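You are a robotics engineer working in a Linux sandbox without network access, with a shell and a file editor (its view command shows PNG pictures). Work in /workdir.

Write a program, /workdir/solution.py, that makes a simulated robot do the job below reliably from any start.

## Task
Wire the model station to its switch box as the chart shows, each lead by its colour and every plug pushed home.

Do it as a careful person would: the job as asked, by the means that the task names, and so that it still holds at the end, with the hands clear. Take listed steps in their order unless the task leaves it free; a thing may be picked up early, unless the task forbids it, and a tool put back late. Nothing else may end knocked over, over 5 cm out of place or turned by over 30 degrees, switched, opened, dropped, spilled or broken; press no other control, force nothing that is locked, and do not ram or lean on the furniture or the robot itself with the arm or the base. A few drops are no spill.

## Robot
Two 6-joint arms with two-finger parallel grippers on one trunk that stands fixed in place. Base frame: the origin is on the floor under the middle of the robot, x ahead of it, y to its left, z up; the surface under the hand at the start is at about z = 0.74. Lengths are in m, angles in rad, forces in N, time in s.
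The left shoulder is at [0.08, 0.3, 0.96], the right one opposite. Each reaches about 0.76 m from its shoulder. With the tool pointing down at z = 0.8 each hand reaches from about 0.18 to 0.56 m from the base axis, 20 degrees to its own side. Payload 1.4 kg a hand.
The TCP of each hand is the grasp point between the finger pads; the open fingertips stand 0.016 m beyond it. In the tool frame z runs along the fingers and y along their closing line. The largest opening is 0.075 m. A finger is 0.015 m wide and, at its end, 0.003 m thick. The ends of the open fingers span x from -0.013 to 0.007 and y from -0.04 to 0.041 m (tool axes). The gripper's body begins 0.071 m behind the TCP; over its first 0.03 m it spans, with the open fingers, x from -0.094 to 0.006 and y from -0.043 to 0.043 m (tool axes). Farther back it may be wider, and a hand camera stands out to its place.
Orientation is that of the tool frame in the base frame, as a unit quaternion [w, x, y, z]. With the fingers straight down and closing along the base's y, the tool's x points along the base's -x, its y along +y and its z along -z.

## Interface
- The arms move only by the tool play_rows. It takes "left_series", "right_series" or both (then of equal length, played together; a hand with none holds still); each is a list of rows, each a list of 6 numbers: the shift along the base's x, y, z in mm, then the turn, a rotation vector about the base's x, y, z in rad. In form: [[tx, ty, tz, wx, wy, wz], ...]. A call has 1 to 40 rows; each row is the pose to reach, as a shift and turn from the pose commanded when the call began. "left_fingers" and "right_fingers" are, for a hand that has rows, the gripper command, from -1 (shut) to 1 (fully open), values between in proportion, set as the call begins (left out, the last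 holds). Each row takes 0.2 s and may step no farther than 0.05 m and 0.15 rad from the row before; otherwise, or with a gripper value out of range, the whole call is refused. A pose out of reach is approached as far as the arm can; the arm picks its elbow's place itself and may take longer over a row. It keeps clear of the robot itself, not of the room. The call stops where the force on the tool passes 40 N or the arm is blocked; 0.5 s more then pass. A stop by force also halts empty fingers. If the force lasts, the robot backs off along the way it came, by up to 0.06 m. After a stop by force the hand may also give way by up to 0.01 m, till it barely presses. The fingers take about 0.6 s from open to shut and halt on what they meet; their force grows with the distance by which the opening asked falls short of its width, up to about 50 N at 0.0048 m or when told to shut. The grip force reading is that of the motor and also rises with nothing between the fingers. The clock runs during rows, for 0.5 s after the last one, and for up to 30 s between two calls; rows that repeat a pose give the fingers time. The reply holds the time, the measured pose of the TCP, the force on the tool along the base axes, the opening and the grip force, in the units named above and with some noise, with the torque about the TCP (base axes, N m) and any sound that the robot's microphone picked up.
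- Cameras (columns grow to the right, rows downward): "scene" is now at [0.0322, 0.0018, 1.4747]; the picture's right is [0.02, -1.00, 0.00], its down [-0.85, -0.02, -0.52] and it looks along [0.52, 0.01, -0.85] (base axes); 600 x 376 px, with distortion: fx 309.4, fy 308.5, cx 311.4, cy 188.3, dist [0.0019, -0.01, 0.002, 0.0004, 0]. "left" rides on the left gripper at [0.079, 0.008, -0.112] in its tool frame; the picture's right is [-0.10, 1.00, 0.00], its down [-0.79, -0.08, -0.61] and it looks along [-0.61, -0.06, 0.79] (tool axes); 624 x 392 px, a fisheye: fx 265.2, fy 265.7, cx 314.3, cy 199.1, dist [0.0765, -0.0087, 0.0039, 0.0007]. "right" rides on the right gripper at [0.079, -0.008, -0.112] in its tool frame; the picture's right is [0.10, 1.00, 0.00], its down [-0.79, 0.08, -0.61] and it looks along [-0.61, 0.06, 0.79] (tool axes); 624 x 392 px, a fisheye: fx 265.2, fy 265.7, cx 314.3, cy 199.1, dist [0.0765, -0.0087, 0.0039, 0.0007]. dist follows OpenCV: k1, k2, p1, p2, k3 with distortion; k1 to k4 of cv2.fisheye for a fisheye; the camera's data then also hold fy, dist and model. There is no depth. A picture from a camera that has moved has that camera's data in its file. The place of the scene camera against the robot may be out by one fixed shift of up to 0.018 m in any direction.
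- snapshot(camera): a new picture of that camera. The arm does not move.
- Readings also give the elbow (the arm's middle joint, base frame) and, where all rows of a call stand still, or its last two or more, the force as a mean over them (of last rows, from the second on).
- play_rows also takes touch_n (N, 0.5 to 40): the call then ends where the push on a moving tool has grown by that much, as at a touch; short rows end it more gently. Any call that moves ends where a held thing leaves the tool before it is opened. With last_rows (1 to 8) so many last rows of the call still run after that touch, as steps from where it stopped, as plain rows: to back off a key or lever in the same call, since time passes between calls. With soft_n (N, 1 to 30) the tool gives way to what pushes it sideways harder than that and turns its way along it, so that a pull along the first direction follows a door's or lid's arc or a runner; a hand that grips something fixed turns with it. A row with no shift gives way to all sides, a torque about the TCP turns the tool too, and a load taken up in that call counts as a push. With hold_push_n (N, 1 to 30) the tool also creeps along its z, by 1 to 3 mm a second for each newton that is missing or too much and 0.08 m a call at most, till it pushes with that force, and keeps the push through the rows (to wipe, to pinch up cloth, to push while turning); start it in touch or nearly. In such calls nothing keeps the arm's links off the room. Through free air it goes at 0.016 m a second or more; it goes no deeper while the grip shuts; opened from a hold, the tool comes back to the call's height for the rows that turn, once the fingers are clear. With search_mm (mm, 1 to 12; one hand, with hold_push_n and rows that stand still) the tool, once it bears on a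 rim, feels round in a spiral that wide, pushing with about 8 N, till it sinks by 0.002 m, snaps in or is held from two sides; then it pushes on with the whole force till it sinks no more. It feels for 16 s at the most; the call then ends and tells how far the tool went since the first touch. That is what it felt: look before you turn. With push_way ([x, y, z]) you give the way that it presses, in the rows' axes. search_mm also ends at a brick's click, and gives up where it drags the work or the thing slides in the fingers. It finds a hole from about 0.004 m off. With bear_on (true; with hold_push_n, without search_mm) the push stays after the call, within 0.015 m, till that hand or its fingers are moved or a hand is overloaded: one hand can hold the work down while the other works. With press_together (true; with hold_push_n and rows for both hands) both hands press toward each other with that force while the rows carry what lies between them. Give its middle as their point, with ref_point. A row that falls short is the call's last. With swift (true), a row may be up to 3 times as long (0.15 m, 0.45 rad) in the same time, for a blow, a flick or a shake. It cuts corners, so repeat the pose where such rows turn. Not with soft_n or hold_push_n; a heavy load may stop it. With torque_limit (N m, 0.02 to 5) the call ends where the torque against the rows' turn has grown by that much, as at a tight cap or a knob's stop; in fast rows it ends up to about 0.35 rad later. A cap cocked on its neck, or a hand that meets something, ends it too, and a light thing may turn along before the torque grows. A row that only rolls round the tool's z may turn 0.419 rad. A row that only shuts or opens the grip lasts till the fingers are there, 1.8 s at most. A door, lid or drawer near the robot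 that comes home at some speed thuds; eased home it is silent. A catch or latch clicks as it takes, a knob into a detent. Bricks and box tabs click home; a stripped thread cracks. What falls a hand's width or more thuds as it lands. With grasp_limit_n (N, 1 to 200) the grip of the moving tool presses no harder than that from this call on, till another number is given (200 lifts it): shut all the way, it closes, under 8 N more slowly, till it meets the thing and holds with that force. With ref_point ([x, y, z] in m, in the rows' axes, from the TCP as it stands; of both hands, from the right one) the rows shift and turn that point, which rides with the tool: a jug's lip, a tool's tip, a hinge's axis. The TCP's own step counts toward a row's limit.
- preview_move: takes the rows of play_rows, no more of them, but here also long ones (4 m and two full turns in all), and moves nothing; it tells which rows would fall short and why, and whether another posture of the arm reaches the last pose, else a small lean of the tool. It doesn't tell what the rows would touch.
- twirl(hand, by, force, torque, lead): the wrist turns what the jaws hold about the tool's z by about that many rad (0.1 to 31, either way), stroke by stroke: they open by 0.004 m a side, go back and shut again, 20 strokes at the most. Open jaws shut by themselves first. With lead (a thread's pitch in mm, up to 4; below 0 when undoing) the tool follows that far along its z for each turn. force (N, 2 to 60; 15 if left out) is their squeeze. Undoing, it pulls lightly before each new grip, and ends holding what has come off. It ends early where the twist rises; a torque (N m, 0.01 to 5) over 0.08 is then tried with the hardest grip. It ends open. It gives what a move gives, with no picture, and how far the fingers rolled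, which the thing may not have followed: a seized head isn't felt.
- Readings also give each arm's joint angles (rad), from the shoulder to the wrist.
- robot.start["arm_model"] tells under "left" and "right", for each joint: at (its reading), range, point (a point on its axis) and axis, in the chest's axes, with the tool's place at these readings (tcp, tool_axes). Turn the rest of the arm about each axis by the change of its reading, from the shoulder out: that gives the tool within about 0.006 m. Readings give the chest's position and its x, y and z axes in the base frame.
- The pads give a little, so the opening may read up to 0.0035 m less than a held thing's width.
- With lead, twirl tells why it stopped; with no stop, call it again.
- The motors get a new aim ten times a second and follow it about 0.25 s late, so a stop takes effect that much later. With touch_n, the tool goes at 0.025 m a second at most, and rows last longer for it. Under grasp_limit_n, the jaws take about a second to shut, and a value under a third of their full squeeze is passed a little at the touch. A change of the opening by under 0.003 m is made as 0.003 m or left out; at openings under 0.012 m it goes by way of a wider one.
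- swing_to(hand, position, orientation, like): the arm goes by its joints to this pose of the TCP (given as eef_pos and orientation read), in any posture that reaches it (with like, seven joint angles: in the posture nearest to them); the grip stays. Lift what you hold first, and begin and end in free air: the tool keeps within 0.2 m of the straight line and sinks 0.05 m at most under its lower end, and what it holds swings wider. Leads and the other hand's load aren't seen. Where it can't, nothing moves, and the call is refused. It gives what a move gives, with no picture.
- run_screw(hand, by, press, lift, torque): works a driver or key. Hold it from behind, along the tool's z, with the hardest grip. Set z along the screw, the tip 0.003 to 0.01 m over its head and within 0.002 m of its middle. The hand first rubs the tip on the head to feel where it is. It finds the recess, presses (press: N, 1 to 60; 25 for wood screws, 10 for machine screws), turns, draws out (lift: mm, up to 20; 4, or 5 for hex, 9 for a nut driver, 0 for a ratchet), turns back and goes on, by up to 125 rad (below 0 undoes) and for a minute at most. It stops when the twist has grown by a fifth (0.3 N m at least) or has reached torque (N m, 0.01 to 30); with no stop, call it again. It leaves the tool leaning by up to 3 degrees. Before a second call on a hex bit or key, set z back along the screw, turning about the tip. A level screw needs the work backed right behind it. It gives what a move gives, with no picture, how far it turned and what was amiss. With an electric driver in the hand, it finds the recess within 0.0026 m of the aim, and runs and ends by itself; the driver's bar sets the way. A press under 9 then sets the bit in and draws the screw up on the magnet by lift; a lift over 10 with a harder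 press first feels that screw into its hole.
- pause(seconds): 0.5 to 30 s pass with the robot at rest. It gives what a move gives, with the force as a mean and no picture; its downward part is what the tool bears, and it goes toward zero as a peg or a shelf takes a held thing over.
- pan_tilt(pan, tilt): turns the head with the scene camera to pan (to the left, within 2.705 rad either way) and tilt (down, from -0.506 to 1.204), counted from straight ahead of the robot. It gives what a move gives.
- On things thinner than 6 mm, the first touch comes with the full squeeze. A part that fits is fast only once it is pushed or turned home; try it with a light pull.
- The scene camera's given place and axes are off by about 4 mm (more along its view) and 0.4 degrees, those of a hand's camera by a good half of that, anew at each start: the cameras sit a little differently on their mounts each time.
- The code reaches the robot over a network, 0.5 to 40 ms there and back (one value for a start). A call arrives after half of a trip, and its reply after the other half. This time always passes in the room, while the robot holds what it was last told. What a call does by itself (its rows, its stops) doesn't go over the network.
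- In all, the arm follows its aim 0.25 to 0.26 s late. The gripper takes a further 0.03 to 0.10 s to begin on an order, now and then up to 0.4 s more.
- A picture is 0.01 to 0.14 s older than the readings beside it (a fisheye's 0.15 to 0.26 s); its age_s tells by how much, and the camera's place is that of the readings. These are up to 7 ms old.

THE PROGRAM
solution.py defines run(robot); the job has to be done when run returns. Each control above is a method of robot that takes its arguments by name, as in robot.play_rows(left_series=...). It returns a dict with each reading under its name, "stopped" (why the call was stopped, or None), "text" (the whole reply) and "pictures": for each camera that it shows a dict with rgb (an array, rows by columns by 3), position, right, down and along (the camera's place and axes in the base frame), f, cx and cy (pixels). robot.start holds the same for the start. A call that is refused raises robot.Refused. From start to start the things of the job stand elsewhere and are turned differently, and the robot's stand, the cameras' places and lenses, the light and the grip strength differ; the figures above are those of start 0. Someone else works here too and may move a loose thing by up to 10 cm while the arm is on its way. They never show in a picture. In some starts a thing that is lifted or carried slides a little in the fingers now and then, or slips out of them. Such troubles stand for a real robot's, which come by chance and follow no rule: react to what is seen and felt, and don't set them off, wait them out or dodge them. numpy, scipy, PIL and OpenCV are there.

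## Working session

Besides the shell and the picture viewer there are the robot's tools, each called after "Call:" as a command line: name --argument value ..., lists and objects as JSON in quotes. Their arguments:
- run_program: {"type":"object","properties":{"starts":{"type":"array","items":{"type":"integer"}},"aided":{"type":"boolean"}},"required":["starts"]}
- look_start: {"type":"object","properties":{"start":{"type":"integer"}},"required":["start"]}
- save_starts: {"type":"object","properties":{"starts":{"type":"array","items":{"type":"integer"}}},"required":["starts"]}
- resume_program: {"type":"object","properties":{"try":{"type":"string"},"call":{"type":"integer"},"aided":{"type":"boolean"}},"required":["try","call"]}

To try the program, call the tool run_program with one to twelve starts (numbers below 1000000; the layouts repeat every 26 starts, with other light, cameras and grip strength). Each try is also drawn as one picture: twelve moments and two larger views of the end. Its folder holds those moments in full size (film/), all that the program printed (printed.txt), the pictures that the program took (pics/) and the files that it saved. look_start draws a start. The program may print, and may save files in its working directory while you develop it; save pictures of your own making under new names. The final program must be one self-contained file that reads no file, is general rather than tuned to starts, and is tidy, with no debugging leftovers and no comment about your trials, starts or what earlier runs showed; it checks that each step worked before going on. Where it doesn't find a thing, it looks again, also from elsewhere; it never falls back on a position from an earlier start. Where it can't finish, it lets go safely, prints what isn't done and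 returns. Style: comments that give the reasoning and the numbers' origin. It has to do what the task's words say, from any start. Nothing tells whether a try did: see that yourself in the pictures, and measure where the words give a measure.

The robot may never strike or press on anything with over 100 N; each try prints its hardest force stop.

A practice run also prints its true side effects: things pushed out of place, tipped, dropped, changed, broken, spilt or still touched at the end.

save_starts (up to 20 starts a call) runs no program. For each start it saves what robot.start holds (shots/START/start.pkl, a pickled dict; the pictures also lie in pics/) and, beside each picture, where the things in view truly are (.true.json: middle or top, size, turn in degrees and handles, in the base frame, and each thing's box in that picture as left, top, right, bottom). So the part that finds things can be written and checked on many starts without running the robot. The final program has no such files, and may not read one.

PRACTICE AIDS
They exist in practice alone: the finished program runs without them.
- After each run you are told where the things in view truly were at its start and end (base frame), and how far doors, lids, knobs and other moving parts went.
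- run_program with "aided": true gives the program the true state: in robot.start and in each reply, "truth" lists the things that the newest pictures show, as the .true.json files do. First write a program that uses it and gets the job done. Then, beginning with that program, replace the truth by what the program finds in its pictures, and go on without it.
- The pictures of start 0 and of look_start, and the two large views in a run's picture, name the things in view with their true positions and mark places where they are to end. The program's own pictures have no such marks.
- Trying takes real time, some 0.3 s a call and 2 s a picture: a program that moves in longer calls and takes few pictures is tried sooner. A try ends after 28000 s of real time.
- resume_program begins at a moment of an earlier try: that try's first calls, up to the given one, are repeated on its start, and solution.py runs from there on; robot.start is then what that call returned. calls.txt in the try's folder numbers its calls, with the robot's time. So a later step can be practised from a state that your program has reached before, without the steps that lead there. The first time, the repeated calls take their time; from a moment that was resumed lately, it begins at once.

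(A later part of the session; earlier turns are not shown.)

View /workdir/v/a.png

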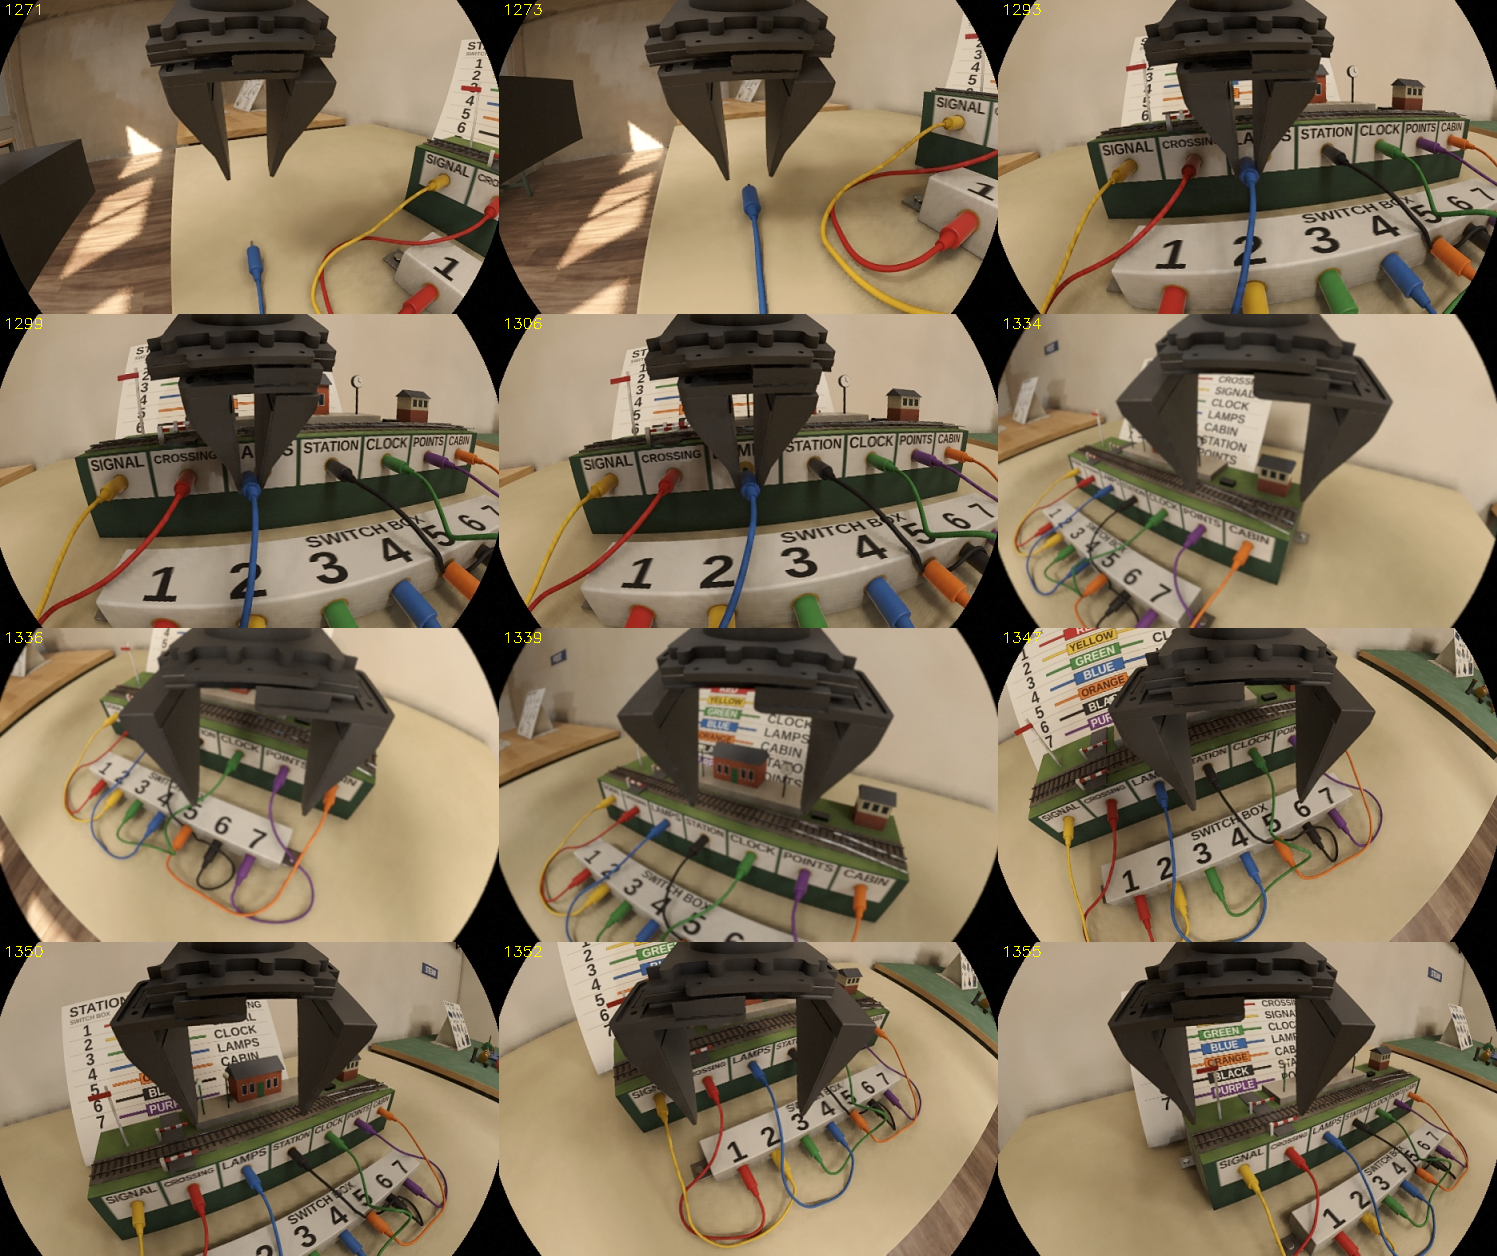

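View /workdir/v/b.png

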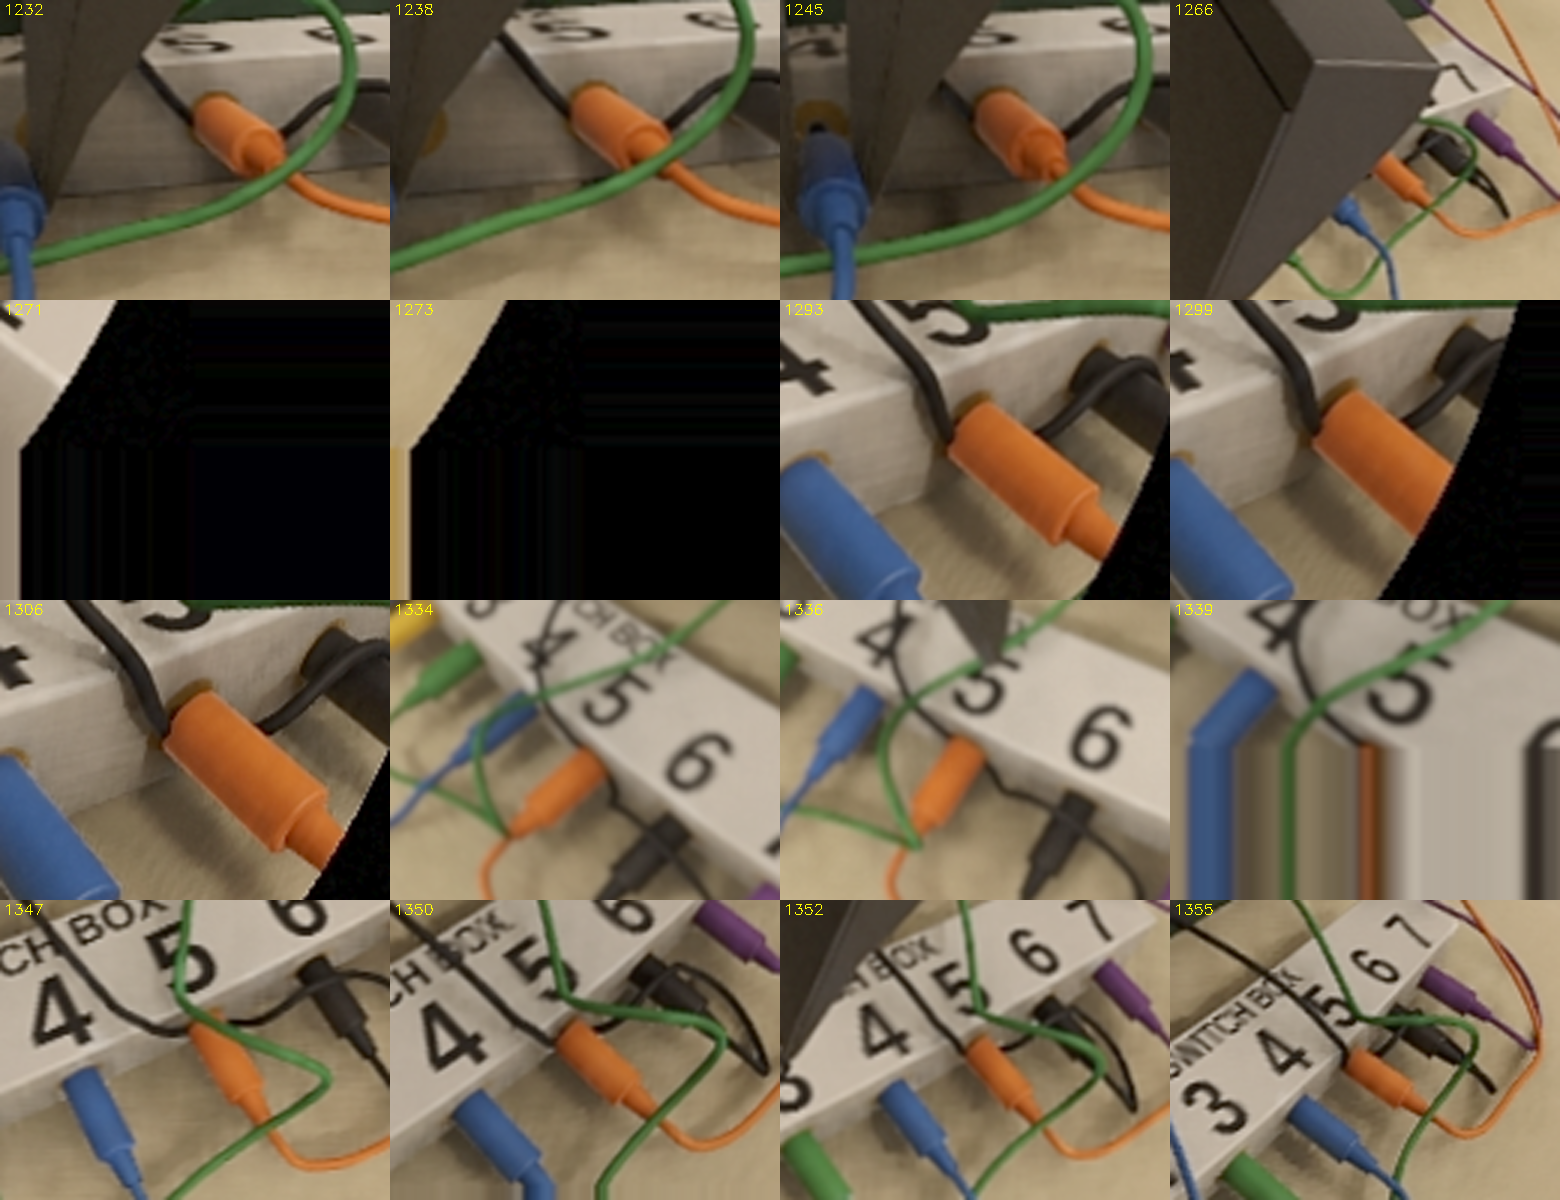

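```bash
cd /workdir && wc -l src/*.py && sed -n 1,330p src/e_job.py
```

```text
   128 src/a_geom.py
   322 src/b_arm.py
   281 src/c_rig.py
    51 src/cam.py
   250 src/d_plug.py
  1065 src/e_job.py
    40 src/exp1.py
    34 src/exp2.py
    14 src/exp3.py
    23 src/exp4.py
    20 src/exp5.py
    25 src/exp6.py
    17 src/exp7.py
    54 src/kin.py
   105 src/units.py
    19 src/w_resume.py
   111 src/x1.py
    59 src/x2.py
    23 src/x3.py
    24 src/y_dev.py
     5 src/y_dev0.py
    37 src/z_rec.py
  2707 total


# ---------------------------------------------------------------- the job

# The chart behind the station: each lead's number on the switch box and its label on the station.
CHART = {"red": (1, "CROSSING"), "yellow": (2, "SIGNAL"), "green": (3, "CLOCK"), "blue": (4, "LAMPS"),
         "orange": (5, "CABIN"), "black": (6, "STATION"), "purple": (7, "POINTS")}
LABELS = ["SIGNAL", "CROSSING", "LAMPS", "STATION", "CLOCK", "POINTS", "CABIN"]  # as printed, from the left
# The same as sockets, counted from the left and from 0.
WIRING = {colour: (number - 1, LABELS.index(label)) for colour, (number, label) in CHART.items()}
# The chart sets no order. A wired cord loops outward from the box's front to the station and covers the sockets there,
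# so the box is filled from both ends inward; each cord then lies on top of those before it.
ORDER = [(colour, end) for colour in ("purple", "black", "orange", "red", "yellow", "green", "blue") for end in (0, 1)]
OUTWARD = {colour: 1 if box < 4 else -1 for colour, (box, _) in WIRING.items()}  # each loop's side, as a sign of y
FLIPPING = ("purple", "black", "red", "green")  # their sockets on the station do not draw their loops outward
# Tilts of the hand in degrees and their cost. 35 suits the fingers' sloping front and keeps the camera off the table;
# steeper ones serve where the camera would meet the robot's body.
TILTS = {35: 0, 31: 0.3, 40: 0.4, 25: 0.5, 15: 0.7, 7: 0.9, 0: 1.1, -7: 1.6}
PAD = np.array([0.001, 0.0, 0.011])  # the middle of the pads at a lying plug's height, in the tool frame
CORD = 0.27  # m from a plug's tail to its twin's
# Where a plug can be held: place ahead of its nose, radius there, and cost. All but the body serve only to draw it
# out of a heap or a corner.
PARTS = {"body": (-BODY / 2, RADIUS, 0), "pin": (0.009, 0.002, 0.5), "tail": (-BODY - CONE - 0.004, 0.002, 0.5),
         "cord": (-BODY - CONE - 0.035, 0.002, 1.3)}
WIDE, NARROW = 0.008, 0.0045  # room to each side between the open fingers; a plug is placed to about 2 mm
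STANDOFF = 0.014  # from the pin's tip to the face while the hand comes down, inside any cord that hangs there
HOME = 0.0027  # a plug that has not snapped stands out by 3 mm or more; pictures tell it to about 1 mm
SURE = 0.62  # plugs in plain sight score 0.75 or more, other things 0.55 at most
PATIENCE = 5000  # s after which nothing new is begun; without setbacks the job takes about 1200
RELAY = 6  # what it costs to lay a plug down and take it again; a fair grip costs under 1


def describe(place):
    colour, end = place
    return f"{colour} plug in {('switch box', 'station')[end]} socket {CHART[colour][end]}"


class Grip:
    """How a hand takes a plug: its tilt, its lean, its heading against the plug's, and by which part.

    A direct grip is one with which the plug can go straight into its socket.
    """

    def __init__(self, arm, tilt, lean=0.0, skew=0.0, part="body", margin=WIDE, direct=False):
        self.arm, self.tilt, self.lean, self.skew, self.part, self.margin = arm, tilt, lean, skew, part, margin
        self.direct, self.reversed = direct, abs(skew) > np.pi / 2
        # Steep fingers jut out ahead, so they must sit farther back to stay off the box's upper edge; but not so far
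        # that one pad misses the body of a skewed plug.
        rearmost = 0.0205 * max(tilt, 0) - 0.0275 + 0.01 * abs(np.sin(skew))
        self.along = min(-0.015, rearmost) if direct else PARTS[part][0]
        if part == "tail":  # tilted pads reach less far ahead, and should still catch the cone
            self.along += 0.008 * tilt * max(np.cos(skew), 0)
        # A skewed plug needs more room between the fingers.
        self.opening = 2 * (PARTS[part][1] + margin) + 0.02 * abs(np.sin(skew))

    def pose(self, plug, follow=0.0):
        """Pads around the part and the lowest fingertip on the table; the tilt follows a share of the plug's pitch."""
        R = tool_axes(plug.yaw + self.skew, self.tilt + follow * plug.pitch * np.cos(self.skew), self.lean)
        p = plug.at(self.along) - R @ PAD
        p[2] += TABLE - np.vstack(self.arm.fingers((p, R), self.opening))[:, 2].min()
        return p, R

    def held(self):
        """The plug in the tool frame, if it is taken by its body as meant."""
        axis = np.array([-np.cos(self.tilt), 0, np.sin(self.tilt)])
        return Plug(PAD - axis * self.along, axis)


def crowding(view, colour, plug, part, margin):
    """The cost of what lies where the fingers would land and sweep: about 12 for a cord right across."""
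    (along, radius, _), side = PARTS[part], unit(np.cross(UP, plug.axis))
    line = plug.at(along + np.linspace(-0.014 if part == "body" else -0.009, 0.007, 9))[:, None]
    if part == "cord":
        line = line - (RADIUS - radius) * UP
        between = line + np.linspace(-margin, margin, 17)[:, None] * side
        if view.sample(view.maps[colour], between).max(1).mean() < 0.8:
            return np.inf  # the cord has curved away, or does not show
    across = np.linspace(radius + 0.003, radius + margin + 0.004, 6)
    points = line + np.r_[across, -across][:, None] * side
    # Seen at a slant, the plug itself covers some of these places.
    beside = np.abs((points - plug.nose) @ unit(np.cross(plug.axis, plug.middle - view.p))) > radius + 0.0025
    share = np.where(view.sees(points) & beside, view.sample(view.clutter, points), 0.03).mean()
    return float(np.clip(60 * (share - 0.015), 0, 12))


class Socket:
    """A held plug before its socket; places are those of the pin's tip: depth behind the face, aside, higher."""

    def __init__(self, arm, held, target, reserve=0):
        """A plan asks for a reserve of 1, since the plug will not be held quite as planned."""
        self.arm, self.held, self.target, self.reserve = arm, held, target, reserve
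        self.tall = target.nose[2] > TABLE + 0.04  # the station's front, not the box's
        self.axes = np.array([target.axis, unit(np.cross(UP, target.axis)), UP])
        self.usable = any(self.fits(lean, force) for force in (16, 13) for lean in rad([0, 10, -10, 20, -20]))

    def fits(self, lean, force):
        """Lines the plug up at this lean of the hand; True if the arm can lead it in and push so hard."""
        arm, held, target = self.arm, self.held, self.target
        self.tilt = np.arctan2(held.axis[2], -held.axis[0])
        R = tool_axes(target.yaw, self.tilt, lean)
        self.R = rotm(np.cross(R @ held.axis, target.axis)) @ R
        q = arm.angles(*self.pose(PIN))
        # With the elbow bent by less than 0.6 rad, the arm is too near its full reach to be led finely.
        # Steep fingers would meet the models on the station; flat ones bring the camera down among the cords.
        if q is None or q[2] < 0.6 + 0.15 * self.reserve or not rad(27 if self.tall else -12) < self.tilt < rad(46):
            return False
        self.strength = arm.strength(q, target.axis, target.nose)
        room = arm.room(*self.pose(-STANDOFF), 0.011)
        return self.strength >= force + self.reserve and room > 0.03 + 0.04 * self.reserve

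    def update(self, held):
        """Takes over how the plug is truly held, and lines it up afresh if the arm can."""
        lined_up, self.held = Socket(self.arm, held, self.target), held
        if lined_up.usable and np.linalg.norm(rotv(lined_up.R @ self.R.T)) < rad(15):
            self.R, self.strength = lined_up.R, lined_up.strength

    def headroom(self):
        """How far the fingers' sloping fronts stay before the upper edge of the face when the plug is home."""
        p, R = self.pose(PIN)
        depth, _, height = self.axes @ ((FINGER[1::2] * [1, 0, 1]) @ R.T + p - self.target.nose).T
        return -np.interp(0.0275 if self.tall else 0.0154, height, depth)

    def pose(self, depth, aside=0.0, higher=0.0):
        return self.target.nose + np.array([depth, aside, higher]) @ self.axes - self.R @ self.held.at(PIN), self.R

    def tip(self):
        return self.axes @ (self.held.moved(*self.arm.pose()).at(PIN) - self.target.nose)

    def press(self, force, *place, rock=0.0):
        """Pushes straight in; with rock (rad), the hand first circles once about the pin, leaning by that much."""
        p, R = self.pose(*place)
        pin = p + R @ self.held.at(PIN / 2)
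        turns = [rotm(rock * np.array([0, np.cos(angle), np.sin(angle)]) @ self.axes)
                 for angle in np.linspace(0, 2 * np.pi, 17) if rock]
        poses = [(pin + turn @ (p - pin), turn @ R) for turn in turns] + [(p, R)]
        if not self.arm.press(poses, force * self.target.axis, self.held.at(PIN)):
            raise Setback("the arm was stopped")
        if np.abs(self.tip() - place).max() > 0.012:
            raise Setback("the plug does not meet the face where it should")

    def ease(self):
        """Takes the push away, so that the hand does not spring forward when the fingers open."""
        self.arm.lead = np.zeros(6)
        self.arm.press([self.pose(*self.tip())], np.zeros(3), self.held.at(PIN), step=0.015)

    def back_off(self):
        self.arm.go([self.pose(-STANDOFF, *self.tip()[1:])], step=0.008)


class Job:
    def __init__(self, robot):
        self.robot = robot
        self.arms = [Arm(robot, "left"), Arm(robot, "right")]
        self.rig = None
        self.seated = set()  # of places: (colour, 0 for the box or 1 for the station)
        self.snapped = set()  # those among them where a snap was heard
        self.unsure = set()  # those where the last push brought none
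        self.checks = dict.fromkeys(ORDER, 0)  # how often a plug was looked after since it went in
        self.setbacks = dict.fromkeys(ORDER, 0)
        self.cleared = dict.fromkeys(WIRING, 0)  # how often a lead was moved out of another's way
        self.loose = {colour: [] for colour in WIRING}  # where free plugs were last seen
        self.lost_at = {}  # where to begin looking for a plug that is not in that list
        self.failures = []  # of (spot, grip) that came to nothing
        self.handled = 0  # counts the times that leads were moved, after which what was seen is stale
        self.tints, self.serves, self.parked = {}, {}, set()
        self.ground = level_lattice([0.1, -0.75, TABLE], 0.003, 250, 500)
        # For each lead, what else lies there: 0 is bare table, 1 anything, 0.5 unseen.
        self.litter = {colour: np.full(self.ground.shape[:2], 0.5, np.float32) for colour in WIRING}
        self.looks = 0  # since a plug was last reached for
        self.searched = {}  # the count of handlings at which each lead was last searched for

    def home(self, colour, end):
        """The plug as it sits when it is pushed home."""
        owner = self.rig.station if end else self.rig.box
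        return Plug(owner.socket(WIRING[colour][end]), heading(owner.pose[2]))

    def open_ends(self, colour):
        return [end for end in (0, 1) if (colour, end) not in self.seated]

    def anchor(self, colour):
        """Where the cord is held by a plug that is already home, or None."""
        return next((self.home(colour, end).at(-BODY - CONE) for end in (0, 1) if (colour, end) in self.seated), None)

    def within_cord(self, colour, point, extra):
        """Whether a lead's free end could reach a point, were the cord longer by extra."""
        anchor = self.anchor(colour)
        return anchor is None or np.linalg.norm(point - anchor) < CORD + extra

    def outward(self, colour, point):
        """How far a point lies beside a lead's socket on the box, toward where its loop should hang."""
        return OUTWARD[colour] * (self.rig.box.local(point) - self.rig.box.local(self.home(colour, 0).nose))[1]

    def failed_at(self, plug, within=0.015):
        """The grips on this spot that came to nothing."""
        return [grip for place, grip in self.failures if np.linalg.norm(place - plug.middle) < within]

    def credit(self, plug):
        return plug.score - 0.05 * len(self.failed_at(plug))

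    def free_plugs(self, colour):
        """The likeliest of the plugs that were seen, as many as the lead has free."""
        return sorted(self.loose[colour], key=self.credit, reverse=True)[:len(self.open_ends(colour))]

    def found(self, colour):
        return any(self.credit(plug) > SURE for plug in self.loose[colour])

    # ------------------------------------------------------------ moving

    def clearance(self, arm, p, R, gap=0.028):
        """How near the hand comes to anything but the table under its fingertips."""
        points, radii = arm.hull((p, R), gap)
        gaps = [self.rig.distance(points) - radii, (points[:, 2] - TABLE - radii)[-len(HAND):]]
        for place in self.seated:
            line = self.home(*place).at(-np.linspace(0, BODY + CONE, 5))
            gaps.append(np.linalg.norm(points[:, None] - line, axis=-1).min(1) - radii - RADIUS)
        return min(gap.min() for gap in gaps)

    def park(self, arm):
        """Out to its own side, where it hides nothing and leaves the other arm room."""
        if arm not in self.parked:
            p, R = np.array([0.27, 0.45 * arm.sign, 1.0]), tool_axes(0, 0)
            adrift = arm.adrift
            arm.move(self.route(arm, p - 0.05 * adrift * UP, R, 0.09, [arm.pose()[0]]), hold=2)
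            if adrift:
                arm.swing(p, R)
            self.parked.add(arm)

    def route(self, arm, p, R, over, via, gap=0.0):
        """Up, across and down: as low as clears the rig, and far enough ahead to turn clear of the robot."""
        arm.rest = (np.zeros(3), np.eye(3))
        (p0, R0), goal, gap = arm.pose(), arm.angles(p, R), max(gap, arm.gap)
        if goal is None:
            raise Setback("out of reach")
        stops, routes = via + [p], []
        turns = [arm.pose(q)[1] for q in np.linspace(arm.q, goal, len(stops))]
        for height in TABLE + np.arange(over, 0.28, 0.03):
            for ahead in (0, 0.27, 0.33):
                poses = [(np.maximum(at, [ahead, -1, height]), turn) for at, turn in zip(stops, turns)]
                if p0[2] < height - 0.03 and arm.room(p0 + 0.02 * UP, R0, gap) > 0:
                    poses.insert(0, (p0 + 0.02 * UP, R0))
                if ahead > p[0]:
                    poses.append((np.maximum(p, [0, -1, min(height, p[2] + 0.03)]), R))
                commands = arm.path([pose for pose in poses if arm.room(*pose) > 0] + [(p, R)])
                # Near both ends, the rig is as close as it has to be.
                across = [q for q in commands if np.hypot(*(arm.pose(q)[0] - [p0, p]).T[:2]).min() > 0.015]
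                lack = (sum(max(0.015 - self.clearance(arm, *arm.pose(q), gap), 0) for q in across)
                        + sum(max(min(0.008, arm.spare(goal, gap)) - arm.spare(q, gap), 0) for q in commands))
                if lack < 0.001:
                    return commands
                routes.append((lack + 0.01 * (height + ahead), commands))
        return min(routes, key=lambda route: route[0])[1]

    def travel(self, arm, p, R, opening=None):
        for other in self.arms:
            if other is not arm or arm.adrift:
                self.park(other)
        self.parked.discard(arm)
        arm.move(self.route(arm, p, R, 0.09, [arm.pose()[0]], opening or 0), hold=2, opening=opening)

    def tow(self, grip, colour, commands):
        """Moves with a plug, a few centimetres at a time, so that a slip or a snag is noticed at once."""
        arm = grip.arm
        trail = [arm.command] * 2
        for command in commands:
            arm.move([command], hold=0, step=0.03)
            self.lost_at[colour] = arm.pose()[0]
            self.check_grip(grip)
            # Free, the hand rests up to 12 mm off its command; 22 mm is a pull of about 8 N.
            if arm.lag() > 0.022 + 0.01 * arm.adrift:
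                arm.move(trail[:-3:-1], step=0.02)
                raise Setback("the cord is caught")
            trail.append(command)

    def carry(self, grip, colour, p, R, over):
        arm, anchor = grip.arm, self.anchor(colour)
        via = [arm.pose()[0]]
        if anchor is not None and np.linalg.norm(anchor - via[0]) > CORD - 0.06:
            via[0] = via[0] + 0.03 * unit(anchor - via[0])  # a stretched cord leaves no length for rising
        start, end = self.rig.box.local(via[0]), self.rig.box.local(p)
        if start[0] > -0.04 and abs(start[1]) > 0.17 and abs(end[1]) < abs(start[1]) - 0.05 and end[0] < 0:
            via.append(self.rig.box.world([-0.09, start[1], 0.05]))  # keeps what trails off the box's corner
        if anchor is not None and end[2] > 0.05:
            # A cord's slack stays on the side from which its plug comes to the station.
            y = self.rig.box.local(anchor)[1]
            if self.outward(colour, via[0]) < 0.03:
                via.append(self.rig.box.world([-0.03, y + 0.15 * OUTWARD[colour], 0.05]))
            if abs(y) > 0.1:  # the two outermost can come in low, so that a twisted cord does not flip over
                via, over = via + [self.rig.box.world([0.04, y + 0.17 * OUTWARD[colour], 0.05])], 0.075
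        self.tow(grip, colour, self.route(arm, p, R, over, via))

    # ------------------------------------------------------------ seeing

    def look(self, arm, learn=True):
        view = arm.snapshot()
        view.tracked = self.rig.track(arm, view, learn=learn)  # DEV: self.rig.track(arm, view, learn=learn)
        tint = table_colour(view, self.rig)
        self.tints[arm] = self.tints[arm] if tint is None else tint
        sort_colours(view, self.tints[arm])
        SEEN(self, arm, view)
        return view

    def calibrate(self):
        """Finds the rig with the head, then shows it to each hand's camera from several sides."""
        self.rig = Rig(self.arms)
        for arm in self.arms:
            arm.go([(np.array([0.27, 0.45 * arm.sign, 1.0]), tool_axes(0, 0))], opening=0.028)
            self.parked.add(arm)
        for pan, tilt in ((0, 1.0), (0, 0.85), (0.25, 1.0), (-0.25, 1.0)):
            self.robot.pan_tilt(pan=pan, tilt=tilt)
            pose, score = self.rig.locate(View(self.robot.snapshot(camera="scene")["pictures"]["scene"]))
            NOTE("rig", pose, score)
            if score > 0.6:
                break
        else:
            raise Setback("the station is not in sight")
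        self.rig.set(pose)
        # Places against the box and the hand's heading and tilt; the first ones show both rows of sockets whole.
        stands = [(-0.02, 0.02, 0.15, 0, 33), (-0.04, 0.10, 0.12, -15, 33), (-0.05, 0.0, 0.09, 0, 35),
                  (0.02, 0.08, 0.10, 10, 33), (0.02, 0.17, 0.13, -45, 25), (-0.06, 0.2, 0.11, -50, 15)]
        for arm in self.arms:
            good = 0
            for x, y, z, yaw, tilt in stands * 2:
                p, R = self.rig.box.world([x, y * arm.sign, z]), tool_axes(rad(yaw * arm.sign), rad(tilt))
                if good < len(stands) and arm.room(p, R) > 0.05:
                    self.travel(arm, p, R)
                    view = arm.snapshot()
                    if (self.rig.track if good else self.rig.lock)(arm, view):
                        good += 1
                        self.rig.gather(view)
                        tint = table_colour(view, self.rig)
```

```bash
cd /workdir && sed -n 330,760p src/e_job.py
```

```text
                        tint = table_colour(view, self.rig)
                        self.tints[arm] = self.tints.get(arm) if tint is None else tint
                    NOTE("cal", arm.side, good, getattr(view, "fit", None))
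            if good < 3:
                raise Setback(f"the {arm.side} camera does not find the sockets")
        self.rig.learn()

    def in_sight(self, view, points, steepness, distance):
        rays = view.p - points
        length = np.linalg.norm(rays, axis=-1)
        return ((rays[..., 2] > np.sin(rad(steepness)) * length) & (length < distance) & view.sees(points)
                & ~self.rig.hides(view, points))

    def spot(self, view, colours, around, size):
        """Brings the list of free plugs up to date from a picture of the table around a point."""
        cell = 0.002
        points = level_lattice(np.r_[around[:2] - size / 2, LYING], cell, *[int(size / cell)] * 2)
        # Flatter than 25 degrees or farther than 0.4 m, a plug is too few pixels to judge.
        useful = self.in_sight(view, points, 25, 0.4)

        def judged(plug):
            """Seen well enough to trust what lies beside it, or that it is gone."""
            off = np.abs(plug.middle - around)[:2].max()
            ends = plug.at(np.array([0.004, -BODY - 0.004]))
            return off < 0.03 or off < size / 2 - 0.02 and self.in_sight(view, ends, 48, 0.35).all()

        for colour in colours:
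            plugs = []
            for plug in spot_plugs(view, colour, points, useful):
                # A plug in a socket looks like one that lies behind it on the table.
                plugged = any(plug.axis @ home.axis > 0.97
                              and np.linalg.norm(np.cross(plug.middle - view.p, unit(home.middle - view.p))) < 0.014
                              for home in (self.home(colour, 0), self.home(colour, 1)))
                on_rig = self.rig.hides(view, plug.at(np.linspace(-BODY, 0, 3))).any()
                if not plugged and not on_rig and self.within_cord(colour, plug.middle, 0.06):
                    plug.crowding = {(part, margin): crowding(view, colour, plug, part, margin)
                                     for part in PARTS for margin in (WIDE, NARROW)}
                    plug.seen = self.handled if judged(plug) else -1
                    plugs.append(plug)
            NOTE("spot", colour, [(plug.middle, round(np.degrees(plug.yaw)), round(plug.score, 2), plug.seen, round(plug.crowding["body", WIDE], 1)) for plug in plugs])
            old = [plug for plug in self.loose[colour] if not judged(plug)]
            self.loose[colour] = []
            for plug in sorted(plugs + old, key=lambda plug: (plug.seen < self.handled, plug in old, -plug.score)):
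                if all(np.linalg.norm(plug.middle - other.middle) > 0.011 + 0.008 * (plug.seen != other.seen)
                       for other in self.loose[colour]):
                    self.loose[colour].append(plug)
            del self.loose[colour][3:]

    def overlook(self, spot, turn=0):
        """A picture from above a point with the nearer hand, whose heading can be turned to see round a cord."""
        arms = sorted(self.arms, key=lambda arm: -arm.sign * spot[1] - 0.1 * (arm not in self.parked))
        for tilt in rad([0, 12, 25, 38]):
            for arm in arms:
                for yaw in rad((np.array([-20, 10, -50]) - turn) * arm.sign):
                    R = tool_axes(yaw, tilt)
                    # The part of the picture that the fingers leave free lies about 15 degrees ahead of the tool.
                    p = spot - 0.24 * heading(yaw, tilt + rad(15 - 90)) - R @ [0.079, 0, -0.112]
                    if arm.room(p, R, 0.075) > 0.08 and self.clearance(arm, p, R, 0.075) > 0.02:
                        self.travel(arm, p, R, opening=0.075)
                        return self.look(arm)
        return None

    def survey(self, spot, turn=0):
        """Notes the free plugs and the bare table around a point."""
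        view = self.overlook(np.r_[spot[:2], LYING], turn)
        if view:
            seen = self.in_sight(view, self.ground, 35, 0.4)
            for colour, litter in self.litter.items():
                others = view.clutter * (cv2.dilate(view.maps[colour], np.ones((5, 5))) < 0.5)
                litter[seen] = view.sample(cv2.dilate(others, np.ones((3, 3))), self.ground[seen])
            self.spot(view, [colour for colour in WIRING if self.open_ends(colour)], spot, 0.5)

    def search(self, colour=None, turn=0):
        """Goes over the table: all of it, or from where a lead was lost until it is found."""
        spots = [self.rig.box.world([x, y, 0]) for x, y in
                 [(-0.12, -0.2), (-0.1, -0.33), (0.03, -0.3), (0.17, -0.32), (0.07, -0.1), (-0.11, 0.0), (0.07, 0.1),
                  (0.17, 0.32), (0.03, 0.3), (-0.1, 0.33), (-0.12, 0.2)]]
        if colour:
            near = self.lost_at.get(colour, self.home(colour, 0).nose)
            spots = [near] + sorted((spot for spot in spots if self.within_cord(colour, spot, 0.12)),
                                    key=lambda spot: np.linalg.norm(spot - near))
        for spot in spots:
            self.survey(spot, turn)
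            if colour and self.found(colour):
                break

    def standing_out(self, view, colour, end):
        """How far a plug stands out of its socket in a picture; None if it does not show there."""
        home = self.home(colour, end)
        if not view or not view.sees(home.at(-np.linspace(0, BODY + CONE, 5))).all():
            return None
        outs = np.arange(0, PIN, 0.0005)
        scores = np.array([plug_score(view, colour, home.at(-out), home.axis) for out in outs])
        best = np.argmax(scores - 20 * outs)  # where cords hide the ends, a slight edge does not speak against home
        NOTE("inspect", colour, end, np.array([outs[best] * 1000, 2]), scores[best], view.tracked)
        return outs[best] if scores[best] > 0.3 else None

    def shows_empty(self, view, place):
        """Whether a socket's bare ring and hole show in a picture."""
        face = (self.rig.box_front, self.rig.front)[place[1]]
        return bool(view) and any(np.linalg.norm(owner.world(mark) - self.home(*place).nose) < 0.002
                                  for owner, mark, _ in face.matches(view, 0.003))

    # ------------------------------------------------------------ planning

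    def choose_grip(self, plug, place, limit=40):
        """The cost of the cheapest grip that an arm can take, for a place or for none, and the grip."""
        options = []
        for arm in self.arms:
            for tilt, tilt_cost in TILTS.items():
                if place and (arm, tilt, place) not in self.serves:
                    held = Grip(arm, rad(tilt), direct=True).held()
                    self.serves[arm, tilt, place] = Socket(arm, held, self.home(*place), 1).usable
                for part, margin in plug.crowding or [("body", WIDE)]:
                    cost = (tilt_cost + plug.crowding.get((part, margin), 0) + 0.7 * (margin == NARROW)
                            + PARTS[part][2] + (part != "body") * tilt / 20 - 0.3 * (arm.sign * plug.nose[1] > 0))
                    for back in (0, 180):
                        direct = self.serves.get((arm, tilt, place), False) and part == "body" and not back
                        extra = RELAY * (not direct)
                        for failed in self.failed_at(plug):  # the more a grip is like one that failed, the worse
                            extra += 1 + (part == failed.part) * (1 + 2 * (direct == failed.direct))
                        if direct or tilt in (35, 15, 0):
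                            options += [(cost + extra + (lean / 12) ** 2 + (skew / 22) ** 2 * WIDE / margin,
                                         arm, (tilt, lean, skew + back), part, margin, direct)
                                        for lean in (0, 10, -10, 20, -20, 30, -30) for skew in range(-60, 61, 10)]
        best, rooms = (99, None), {}
        for cost, arm, angles, part, margin, direct in sorted(options, key=lambda option: option[0]):
            if cost >= min(limit, best[0]):
                break
            key = (arm, angles, part)
            if rooms.get(key, 1) > 0.07:
                grip = Grip(arm, *wrap(rad(angles)), part, margin, direct)
                p, R = grip.pose(plug)
                if key not in rooms:
                    rooms[key] = min(arm.room(p, R), arm.room(p + 0.03 * UP, R) + 0.03)
                gap = self.clearance(arm, p, R, grip.opening) if rooms[key] > 0.07 else 0
                # What only just fits may no longer do so when the plug is seen from close by.
                cost += 1.0 * (rooms[key] < 0.13) + 1.5 * (gap < 0.008)
                if gap > 0.003 and cost < best[0]:
                    best = (cost, grip)
        return best

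    def before_socket(self, colour, plug):
        """Whether a plug lies where its twin and the cord would cover it once that is in the box."""
        x, y, _ = self.rig.box.local(plug.middle) - self.rig.box.local(self.home(colour, 0).nose)
        return -0.16 < x < 0 and abs(y) < 0.07

    def under_loop(self, colour, plug, margin=0.0):
        """Whether a plug lies where this lead will hang: a loop of 0.27 m bulges 0.11 m to one side."""
        x, y, _ = self.rig.box.local(plug.middle)
        middle = np.mean([self.rig.box.local(self.home(colour, end).nose)[1] for end in (0, 1)])
        return abs(x) < 0.085 + margin and abs(y - middle) < 0.11 + margin

    def wrong_end(self, colour, plug):
        """A cord keeps the U that it lies in: whether that would bend inward with this plug in the box."""
        return any(plug.axis @ twin.axis > 0 and (twin.score > SURE or np.linalg.norm(twin.middle - plug.middle) < 0.06)
                   and np.cross(plug.axis + twin.axis, twin.middle - plug.middle)[2] * OUTWARD[colour] < 0
                   for twin in self.free_plugs(colour))

    def awkward(self, colour, plug):
        """Whether the twin would be left hard to take if this plug were simply drawn to the box."""
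        twin = next((other for other in self.free_plugs(colour) if other is not plug and other.score > SURE), None)
        if twin is None:
            return self.anchor(colour) is None
        # The black lead runs inward to the station; left as it lay, its loop would flip over onto the empty sockets.
        # Within 0.3 m of the robot, a tilted hand has no room for its camera.
        return (colour == "black" or self.wrong_end(colour, plug) or plug.axis @ twin.axis < 0.7 or twin.middle[0] < 0.3
                or self.before_socket(colour, twin) or self.bed_cost((colour, 1), self.dragged(colour, twin), 0.03) > 3)

    def dragged(self, colour, plug):
        """Where a plug is drawn to when its twin goes into the box."""
        anchor = self.home(colour, 0).at(-BODY - CONE) * [1, 1, 0] + LYING * UP
        away = plug.nose - anchor
        return plug if np.linalg.norm(away) < CORD - 0.02 else Plug(anchor + (CORD - 0.01) * unit(away), away)

    def waits_for(self, place):
        """The other leads that are to be wired before this place."""
        return {colour for colour, end in ORDER[:ORDER.index(place)] if end and self.open_ends(colour)} - {place[0]}

    def littered(self, colour, plug, behind, room):
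        """The share of the table that other leads cover, around a plug and as far behind it."""
        line = plug.at(np.arange(-BODY - behind, room + 0.001, 0.006))
        area = line[:, None] + np.arange(-room, room + 0.001, 0.004)[:, None] * heading(plug.yaw + np.pi / 2)
        return View.pick(self.litter[colour], (area - self.ground[0, 0])[..., :2] / 0.003).mean()

    def bed_cost(self, place, plug, room):
        """What speaks against a plug's lying here: what else lies within room (m), loops to come, and failures."""
        colour, end = place
        return (30 * self.littered(colour, plug, room, room) + len(self.failed_at(plug, 0.04))
                + 10 * any(self.under_loop(other, plug) for other in self.waits_for(place))
                + 2 * end * (self.outward(colour, plug.middle) < 0.05))

    def best_bed(self, place, options, feasible):
        """The cheapest feasible of (cost, plug) options, with the grip that it allows counted in; or None."""
        best, least, tried = None, np.inf, 0
        for cost, plug in sorted(options, key=lambda option: option[0]):
            if cost > least or tried > 60:
                break
            if feasible(plug):
                tried += 1
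                cost += min(self.choose_grip(plug, place, 2.5)[0] + 0.3, RELAY + 1)
                if cost < least:
                    best, least = plug, cost
        NOTE("bed", place, best and (best.middle, np.degrees(best.yaw)), least)
        return best

    def plan(self, colour, plug, direct=True):
        """The cost of taking this plug for the lead's next socket, or just to move it, and the grip."""
        place = (colour, self.open_ends(colour)[0]) if direct else None
        key = (place, len(self.failures))
        if key not in plug.plans:
            plug.plans[key] = self.choose_grip(plug, place)
        cost, grip = plug.plans[key]
        if direct:
            cost += 1.5 * self.awkward(colour, plug)
            cost += (RELAY + 1) * (colour in FLIPPING and self.wrong_end(colour, plug))
        return cost + 12 * max(0.7 - plug.score, 0), grip

    # ------------------------------------------------------------ handling

    def close_in(self, colour, planned, grip):
        """Brings the open hand down to just above a plug and finds it exactly, from two heights."""
        arm = grip.arm
        p, R = grip.pose(planned)
        height = next(h for h in (0.09, 0.07, 0.05, 0.03) if h < 0.04 or arm.room(p + h * UP, R) > 0.02)
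        self.travel(arm, p + height * UP, R, opening=max(grip.opening, 0.028))
        first = self.look(arm)
        plug = fit_either_way(first, colour, planned, (0.006, 0.005, 1e-4, 0.1, 1e-3), (0.03, 0.03, 1e-4, 0.5, 1e-3),
                              bias=0.1)
        NOTE("hover", plug.middle, plug.axis, plug.score)
        if plug.score > 0.3 and plug.axis @ planned.axis > 0.9:
            p, R = grip.pose(plug)
            arm.go([(p + 0.024 * UP, R)], hold=2, step=0.025, opening=grip.opening)
            plug = fit_plug([first, self.look(arm)], colour, plug, (0.004, 0.001, 0.004, 0.04, 0.15),
                            (0.03, 0.02, 0.008, 0.3, 0.25))
            # A plug rests on the table; if it seems to lie higher, the fit and the hand's height share the blame.
            error = (plug.middle[2] - TABLE - rest_height(plug.pitch)) * UP
            NOTE("plug", plug.middle, np.degrees([plug.yaw, plug.pitch]), error[2] * 1000, plug.score, self.truth(colour))
            if plug.score > 0.45:
                arm.rest = (arm.rest[0] - error / 2, arm.rest[1])
                if abs(plug.pitch) > rad(9):  # three times what the fit errs by
                    return plug.moved(-error, np.eye(3))
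                return lying(plug.middle, plug.yaw)
        self.spot(first, [colour], planned.middle, 0.28)  # someone may have moved it by 0.1 m
        raise Setback("the plug is not where it was")

    def pick(self, colour, planned, grip):
        """Takes a plug off the table and returns its pose in the tool frame."""
        arm = grip.arm
        self.lost_at[colour] = planned.middle
        self.loose[colour].remove(planned)
        plug = self.close_in(colour, planned, grip)
        for follow in (1, 0.5, 0):
            p, R = grip.pose(plug, follow)
            if min(arm.room(p, R), arm.room(p + 0.025 * UP, R)) > 0.02 and self.clearance(arm, p, R, grip.opening) > 0:
                break
        else:
            raise Setback("the plug lies out of this grip's reach")
        self.handled += 1
        for height in (0.02, 0.017, 0.014, 0.009, 0.004, 0):
            arm.step(p + height * UP, R)
            if height < 0.01 and arm.pose()[0][2] > p[2] + height + 0.008:
                break
        else:
            arm.press([(p, R)], -3 * UP, PAD)
        NOTE("down", (arm.pose()[0] - p) * 1000, arm.force)
        if arm.pose()[0][2] > p[2] + 0.006:
            raise Setback("a finger has landed on something")
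        if plug.at(grip.along)[2] > LYING + 0.002:
            arm.settle(p + (plug.at(grip.along)[2] - LYING) * UP, R, 0.0012)
        arm.grip(0)
        self.check_grip(grip)
        p, R = arm.pose()
        # The pads turn the plug square to themselves.
        level = unit(np.cross(R[:, 1], UP))
        level *= np.sign(level @ plug.axis)
        axis = unit(R.T @ (level + np.tan(plug.pitch) * UP) * [1, 0, 1])
        held = Plug(R.T @ (plug.at(grip.along) - p) * [1, 0, 1] - axis * grip.along, axis)
        # Drawn backward first, the pin does not lift a cord that lies over it.
        lift = [(p + 0.004 * UP - 0.012 * level, R), (p + 0.025 * UP - 0.022 * level, R)]
        cramped = any(arm.room(*pose) < 0.05 or self.clearance(arm, *pose, arm.gap) < 0.006 for pose in lift)
        if cramped or grip.part == "pin":
            lift = [(p + 0.025 * UP, R)]
        arm.go(lift, step=0.012)
        self.check_grip(grip)
        NOTE("held", held.nose, held.axis, arm.gap)
        return held

    def draw_out(self, grip, colour, twin):
        """Draws a lead from under a cord that lies across it, which would else be thrown over or lifted along."""
        arm, R = grip.arm, grip.arm.pose()[1]
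        if self.littered(colour, twin, 0.13, 0.02) > 0.03:
            for p in twin.at(np.array([-0.26, -0.22, -0.18])) + 0.08 * UP:
                outward = abs(twin.nose[1]) + 0.1 < abs(p[1]) < 0.58
                if outward and arm.room(p, R) > 0.07 and self.clearance(arm, p, R) > 0.02:
                    return self.tow(grip, colour, self.route(arm, p, R, 0.06, [arm.pose()[0]]))

    def hoist(self, grip, colour, twin, end, end_axes):
        """Hangs a lead from the held plug, which untwists it, and lays its other end where it can be taken well.

        The hand then sinks to the pose end, before the box. The twin comes down on its pin and tips over toward it.
        It ends with its middle 39 mm from that spot, and with 0.7 of the heading that points away from the socket.
        """
        arm, home = grip.arm, self.home(colour, 0)

        def above(spot, higher=0.0):
            """With the hand 0.34 m high, the twin's pin hangs 15 mm above the table and 45 mm behind it."""
            p = spot + [-0.045 if grip.reversed else 0.045, 0, 0.34 - RADIUS + higher]
            return next(((p, R) for R in (tool_axes(0, rad(35)), tool_axes(0, rad(55))) if arm.room(p, R) > 0.03), None)

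        def footing(plug):
            return plug.middle + 0.039 * heading(plug.yaw / 0.7)

        options = []
        for x in np.arange(-0.1, 0.17, 0.02):
            for y in np.arange(-0.38, 0.39, 0.02):
                middle = self.rig.box.world([x, y, 0])
                plug = lying(middle, 0.7 * np.arctan2(*(middle - home.at(-0.08))[1::-1]))
                ends = plug.at(np.array([PIN, -BODY - CONE]))
                span = np.linalg.norm(ends[1] - home.at(-BODY - CONE))
                if 0.1 < span < CORD - 0.045 and self.rig.distance(ends).min() > 0.035:
                    cost = self.bed_cost((colour, 1), plug, 0.036) + 2 * np.linalg.norm(middle - twin.middle)
                    options.append((cost, plug))
        bed = self.best_bed((colour, 1), options, lambda plug: above(footing(plug)))
        if bed is None:
            return twin
        self.draw_out(grip, colour, twin)
        top, R = above(footing(bed))
        # The twin goes round the box's end, and high enough to pass over the loops that hang there.
        corner = np.array([footing(bed)[0], max(twin.middle[1], footing(bed)[1], key=abs), LYING])
        spots = [*np.linspace(twin.middle, corner, 5), footing(bed)]
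        poses = list(filter(None, (above(spot, 0.05) or above(spot, 0.025) or above(spot) for spot in spots)))
        self.tow(grip, colour, arm.path(poses[:1]))
        arm.go(poses[1:] + [(top, R)], step=0.02, hold=6)
        turn = rotv(end_axes @ R.T)
        # Straight down at first, so that the pin has a footing before the cord draws sideways.
        poses = [(top + (end - top) * [across, across, down], rotm(across * turn) @ R)
                 for across, down in ((0, 0.16), (0.25, 0.26), (0.5, 0.42), (0.75, 0.65), (1, 1))]
        arm.go([pose for pose in poses if arm.room(*pose) > 0.02], step=0.015)
        self.lost_at[colour] = bed.middle
        self.check_grip(grip)
        return bed

    @staticmethod
    def check_grip(grip):
        # In the soft pads the 12 mm body reads 10.8 mm, and more with a cord beside it. The bare cord reads nothing,
        # so only the next look tells whether it came along.
        if not {"body": 0.0097, "pin": 0.001}.get(grip.part, -1) < grip.arm.gap < 0.0122:
            raise Setback(f"the fingers do not hold the plug by its {grip.part} ({grip.arm.gap} m)")

    def let_go(self, arm):
        """Opens the fingers a little and lifts them off, straight up where the arm can."""
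        if arm.shut:
            arm.grip(max(0.022, arm.gap + 0.008))
        p, R = arm.pose()
        ways = [p + rise * UP - (0.04 - rise) * R[:, 2] for rise in (0.04, 0.02, 0)]
        # At full reach only the way to the shoulder is left, and at the robot's body only the way ahead.
        ways += [p + 0.03 * UP + 0.04 * way for way in (unit(arm.chain.points[0] - p), heading(0.0))
                 if self.clearance(arm, p + 0.015 * UP + 0.02 * way, R) > 0.005]
        # A nod frees a wrist that is at its stop.
        poses = [(way, R @ rotm([0, nod, 0])) for nod in (0, 0.15, -0.15) for way in ways]
        arm.go([max(poses, key=lambda pose: min(arm.room(*pose, arm.gap), 0.02))], step=0.02)

    def lay_down(self, grip, colour, origin, twins, wanted):
        """Lays the held plug on bare table, clear of the wanted lead's loop and where a good grip can be taken."""
        arm, place = grip.arm, (colour, self.open_ends(colour)[0])
        target, here = self.home(*place), arm.pose()[0]
        upright = Grip(arm, grip.tilt, 0, np.pi * grip.reversed, grip.part, direct=grip.direct)
        now = np.arctan2(-arm.pose()[1][0, 1], arm.pose()[1][1, 1]) - upright.skew  # the plug's present heading
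        # The top reaches 0.13 m or more before the box. Drawn straight back, a lead keeps its shape.
        beds = [lying(self.rig.box.world([x, y, 0]), yaw) for x in np.arange(-0.1, 0.17, 0.02)
                for y in np.arange(-0.42, 0.43, 0.03) for yaw in rad(np.arange(-120, 121, 30))]
        beds += [lying(origin.at(-back), origin.yaw) for back in np.arange(0.035, 0.11, 0.01)]
        options = []
        for plug in beds:
            if (self.rig.distance(plug.at(np.arange(-0.048, 0.025, 0.012))).min() > 0.02
                    and self.rig.box.local(plug.middle)[0] > -0.11
                    and self.within_cord(colour, plug.at(-BODY - CONE), -0.05)):
                cost = (self.bed_cost(place, plug, 0.024) + 3 * np.linalg.norm(plug.nose - here)
                        + 5 * any(np.linalg.norm(twin.middle - plug.middle) < 0.033 for twin in twins)
                        + 3 * self.before_socket(colour, plug))
                if wanted != colour:
                    cost += 10 * self.under_loop(wanted, plug, 0.015) + abs(wrap(plug.yaw - now))
                else:
                    cost += 3 * np.linalg.norm(plug.nose - target.nose) + 0.4 * abs(plug.yaw)
                options.append((cost, plug))

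        def feasible(plug):
            p, R = upright.pose(plug)
            return min(arm.room(p, R), arm.room(p + 0.06 * UP, R)) > 0.07 and self.clearance(arm, p, R) > 0.01

        plug = self.best_bed(place, options, feasible)
        if plug is None:
            raise Setback("no place to lay the plug down")
        p, R = upright.pose(plug)
        self.carry(grip, colour, p + 0.022 * UP, R, 0.06)
        self.look(arm)
        for height in (0.014, 0.008, 0.004, 0.0015):
            arm.step(p + height * UP, R)
        self.let_go(arm)
        self.lost_at[colour] = plug.middle

    def withdraw(self, arm):
        """After a setback: lowers what the hand holds as far as there is room, lets go and gets clear."""
        p, R = arm.pose()
        if arm.shut:
            for drop in np.arange(p[2] - TABLE - 0.022, 0, -0.01):
                low = p - drop * UP
                if all(arm.room(at, R) > 0 and self.clearance(arm, at, R) > 0.006 for at in (low, (p + low) / 2)):
                    arm.play(arm.path([(low, R)]), step=0.015)
                    break
        if arm.shut or p[2] < TABLE + 0.08 or arm.spare(arm.q, arm.gap) < 0:
            self.let_go(arm)

    def feel_plug(self, colour, socket, aside):
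        """Learns where the held plug's pin truly is, by a touch on the face beside the socket and a picture."""
        arm, target = socket.arm, socket.target
        for depth in (-0.012, -0.008, -0.003, 0.002):
            arm.step(*socket.pose(depth, aside))
        socket.press(5, 0.002, aside, 0)
        NOTE("touch", socket.tip() * 1000, arm.force)
        rest = arm.rest
        view = self.look(arm, learn=False)
        p, R = arm.pose()
        # The picture gives the nose's direction; the touch puts it one pin's length before the face.
        guess = socket.held.moved(p, R)
        ray = R @ ((guess.nose - view.p) @ R * [1, 0, 1])
        guess.nose += ray * ((target.at(-PIN) - guess.nose) @ target.axis) / (ray @ target.axis)
        held, arm.rest = find_held(view, colour, guess).seen_from(p, R), rest
        NOTE("nose", socket.held.nose, held.nose, round(np.degrees(held.pitch - socket.held.pitch)), view.tracked, self.truth(colour))
        HELD(self, arm, view, colour, held, "touch")
```

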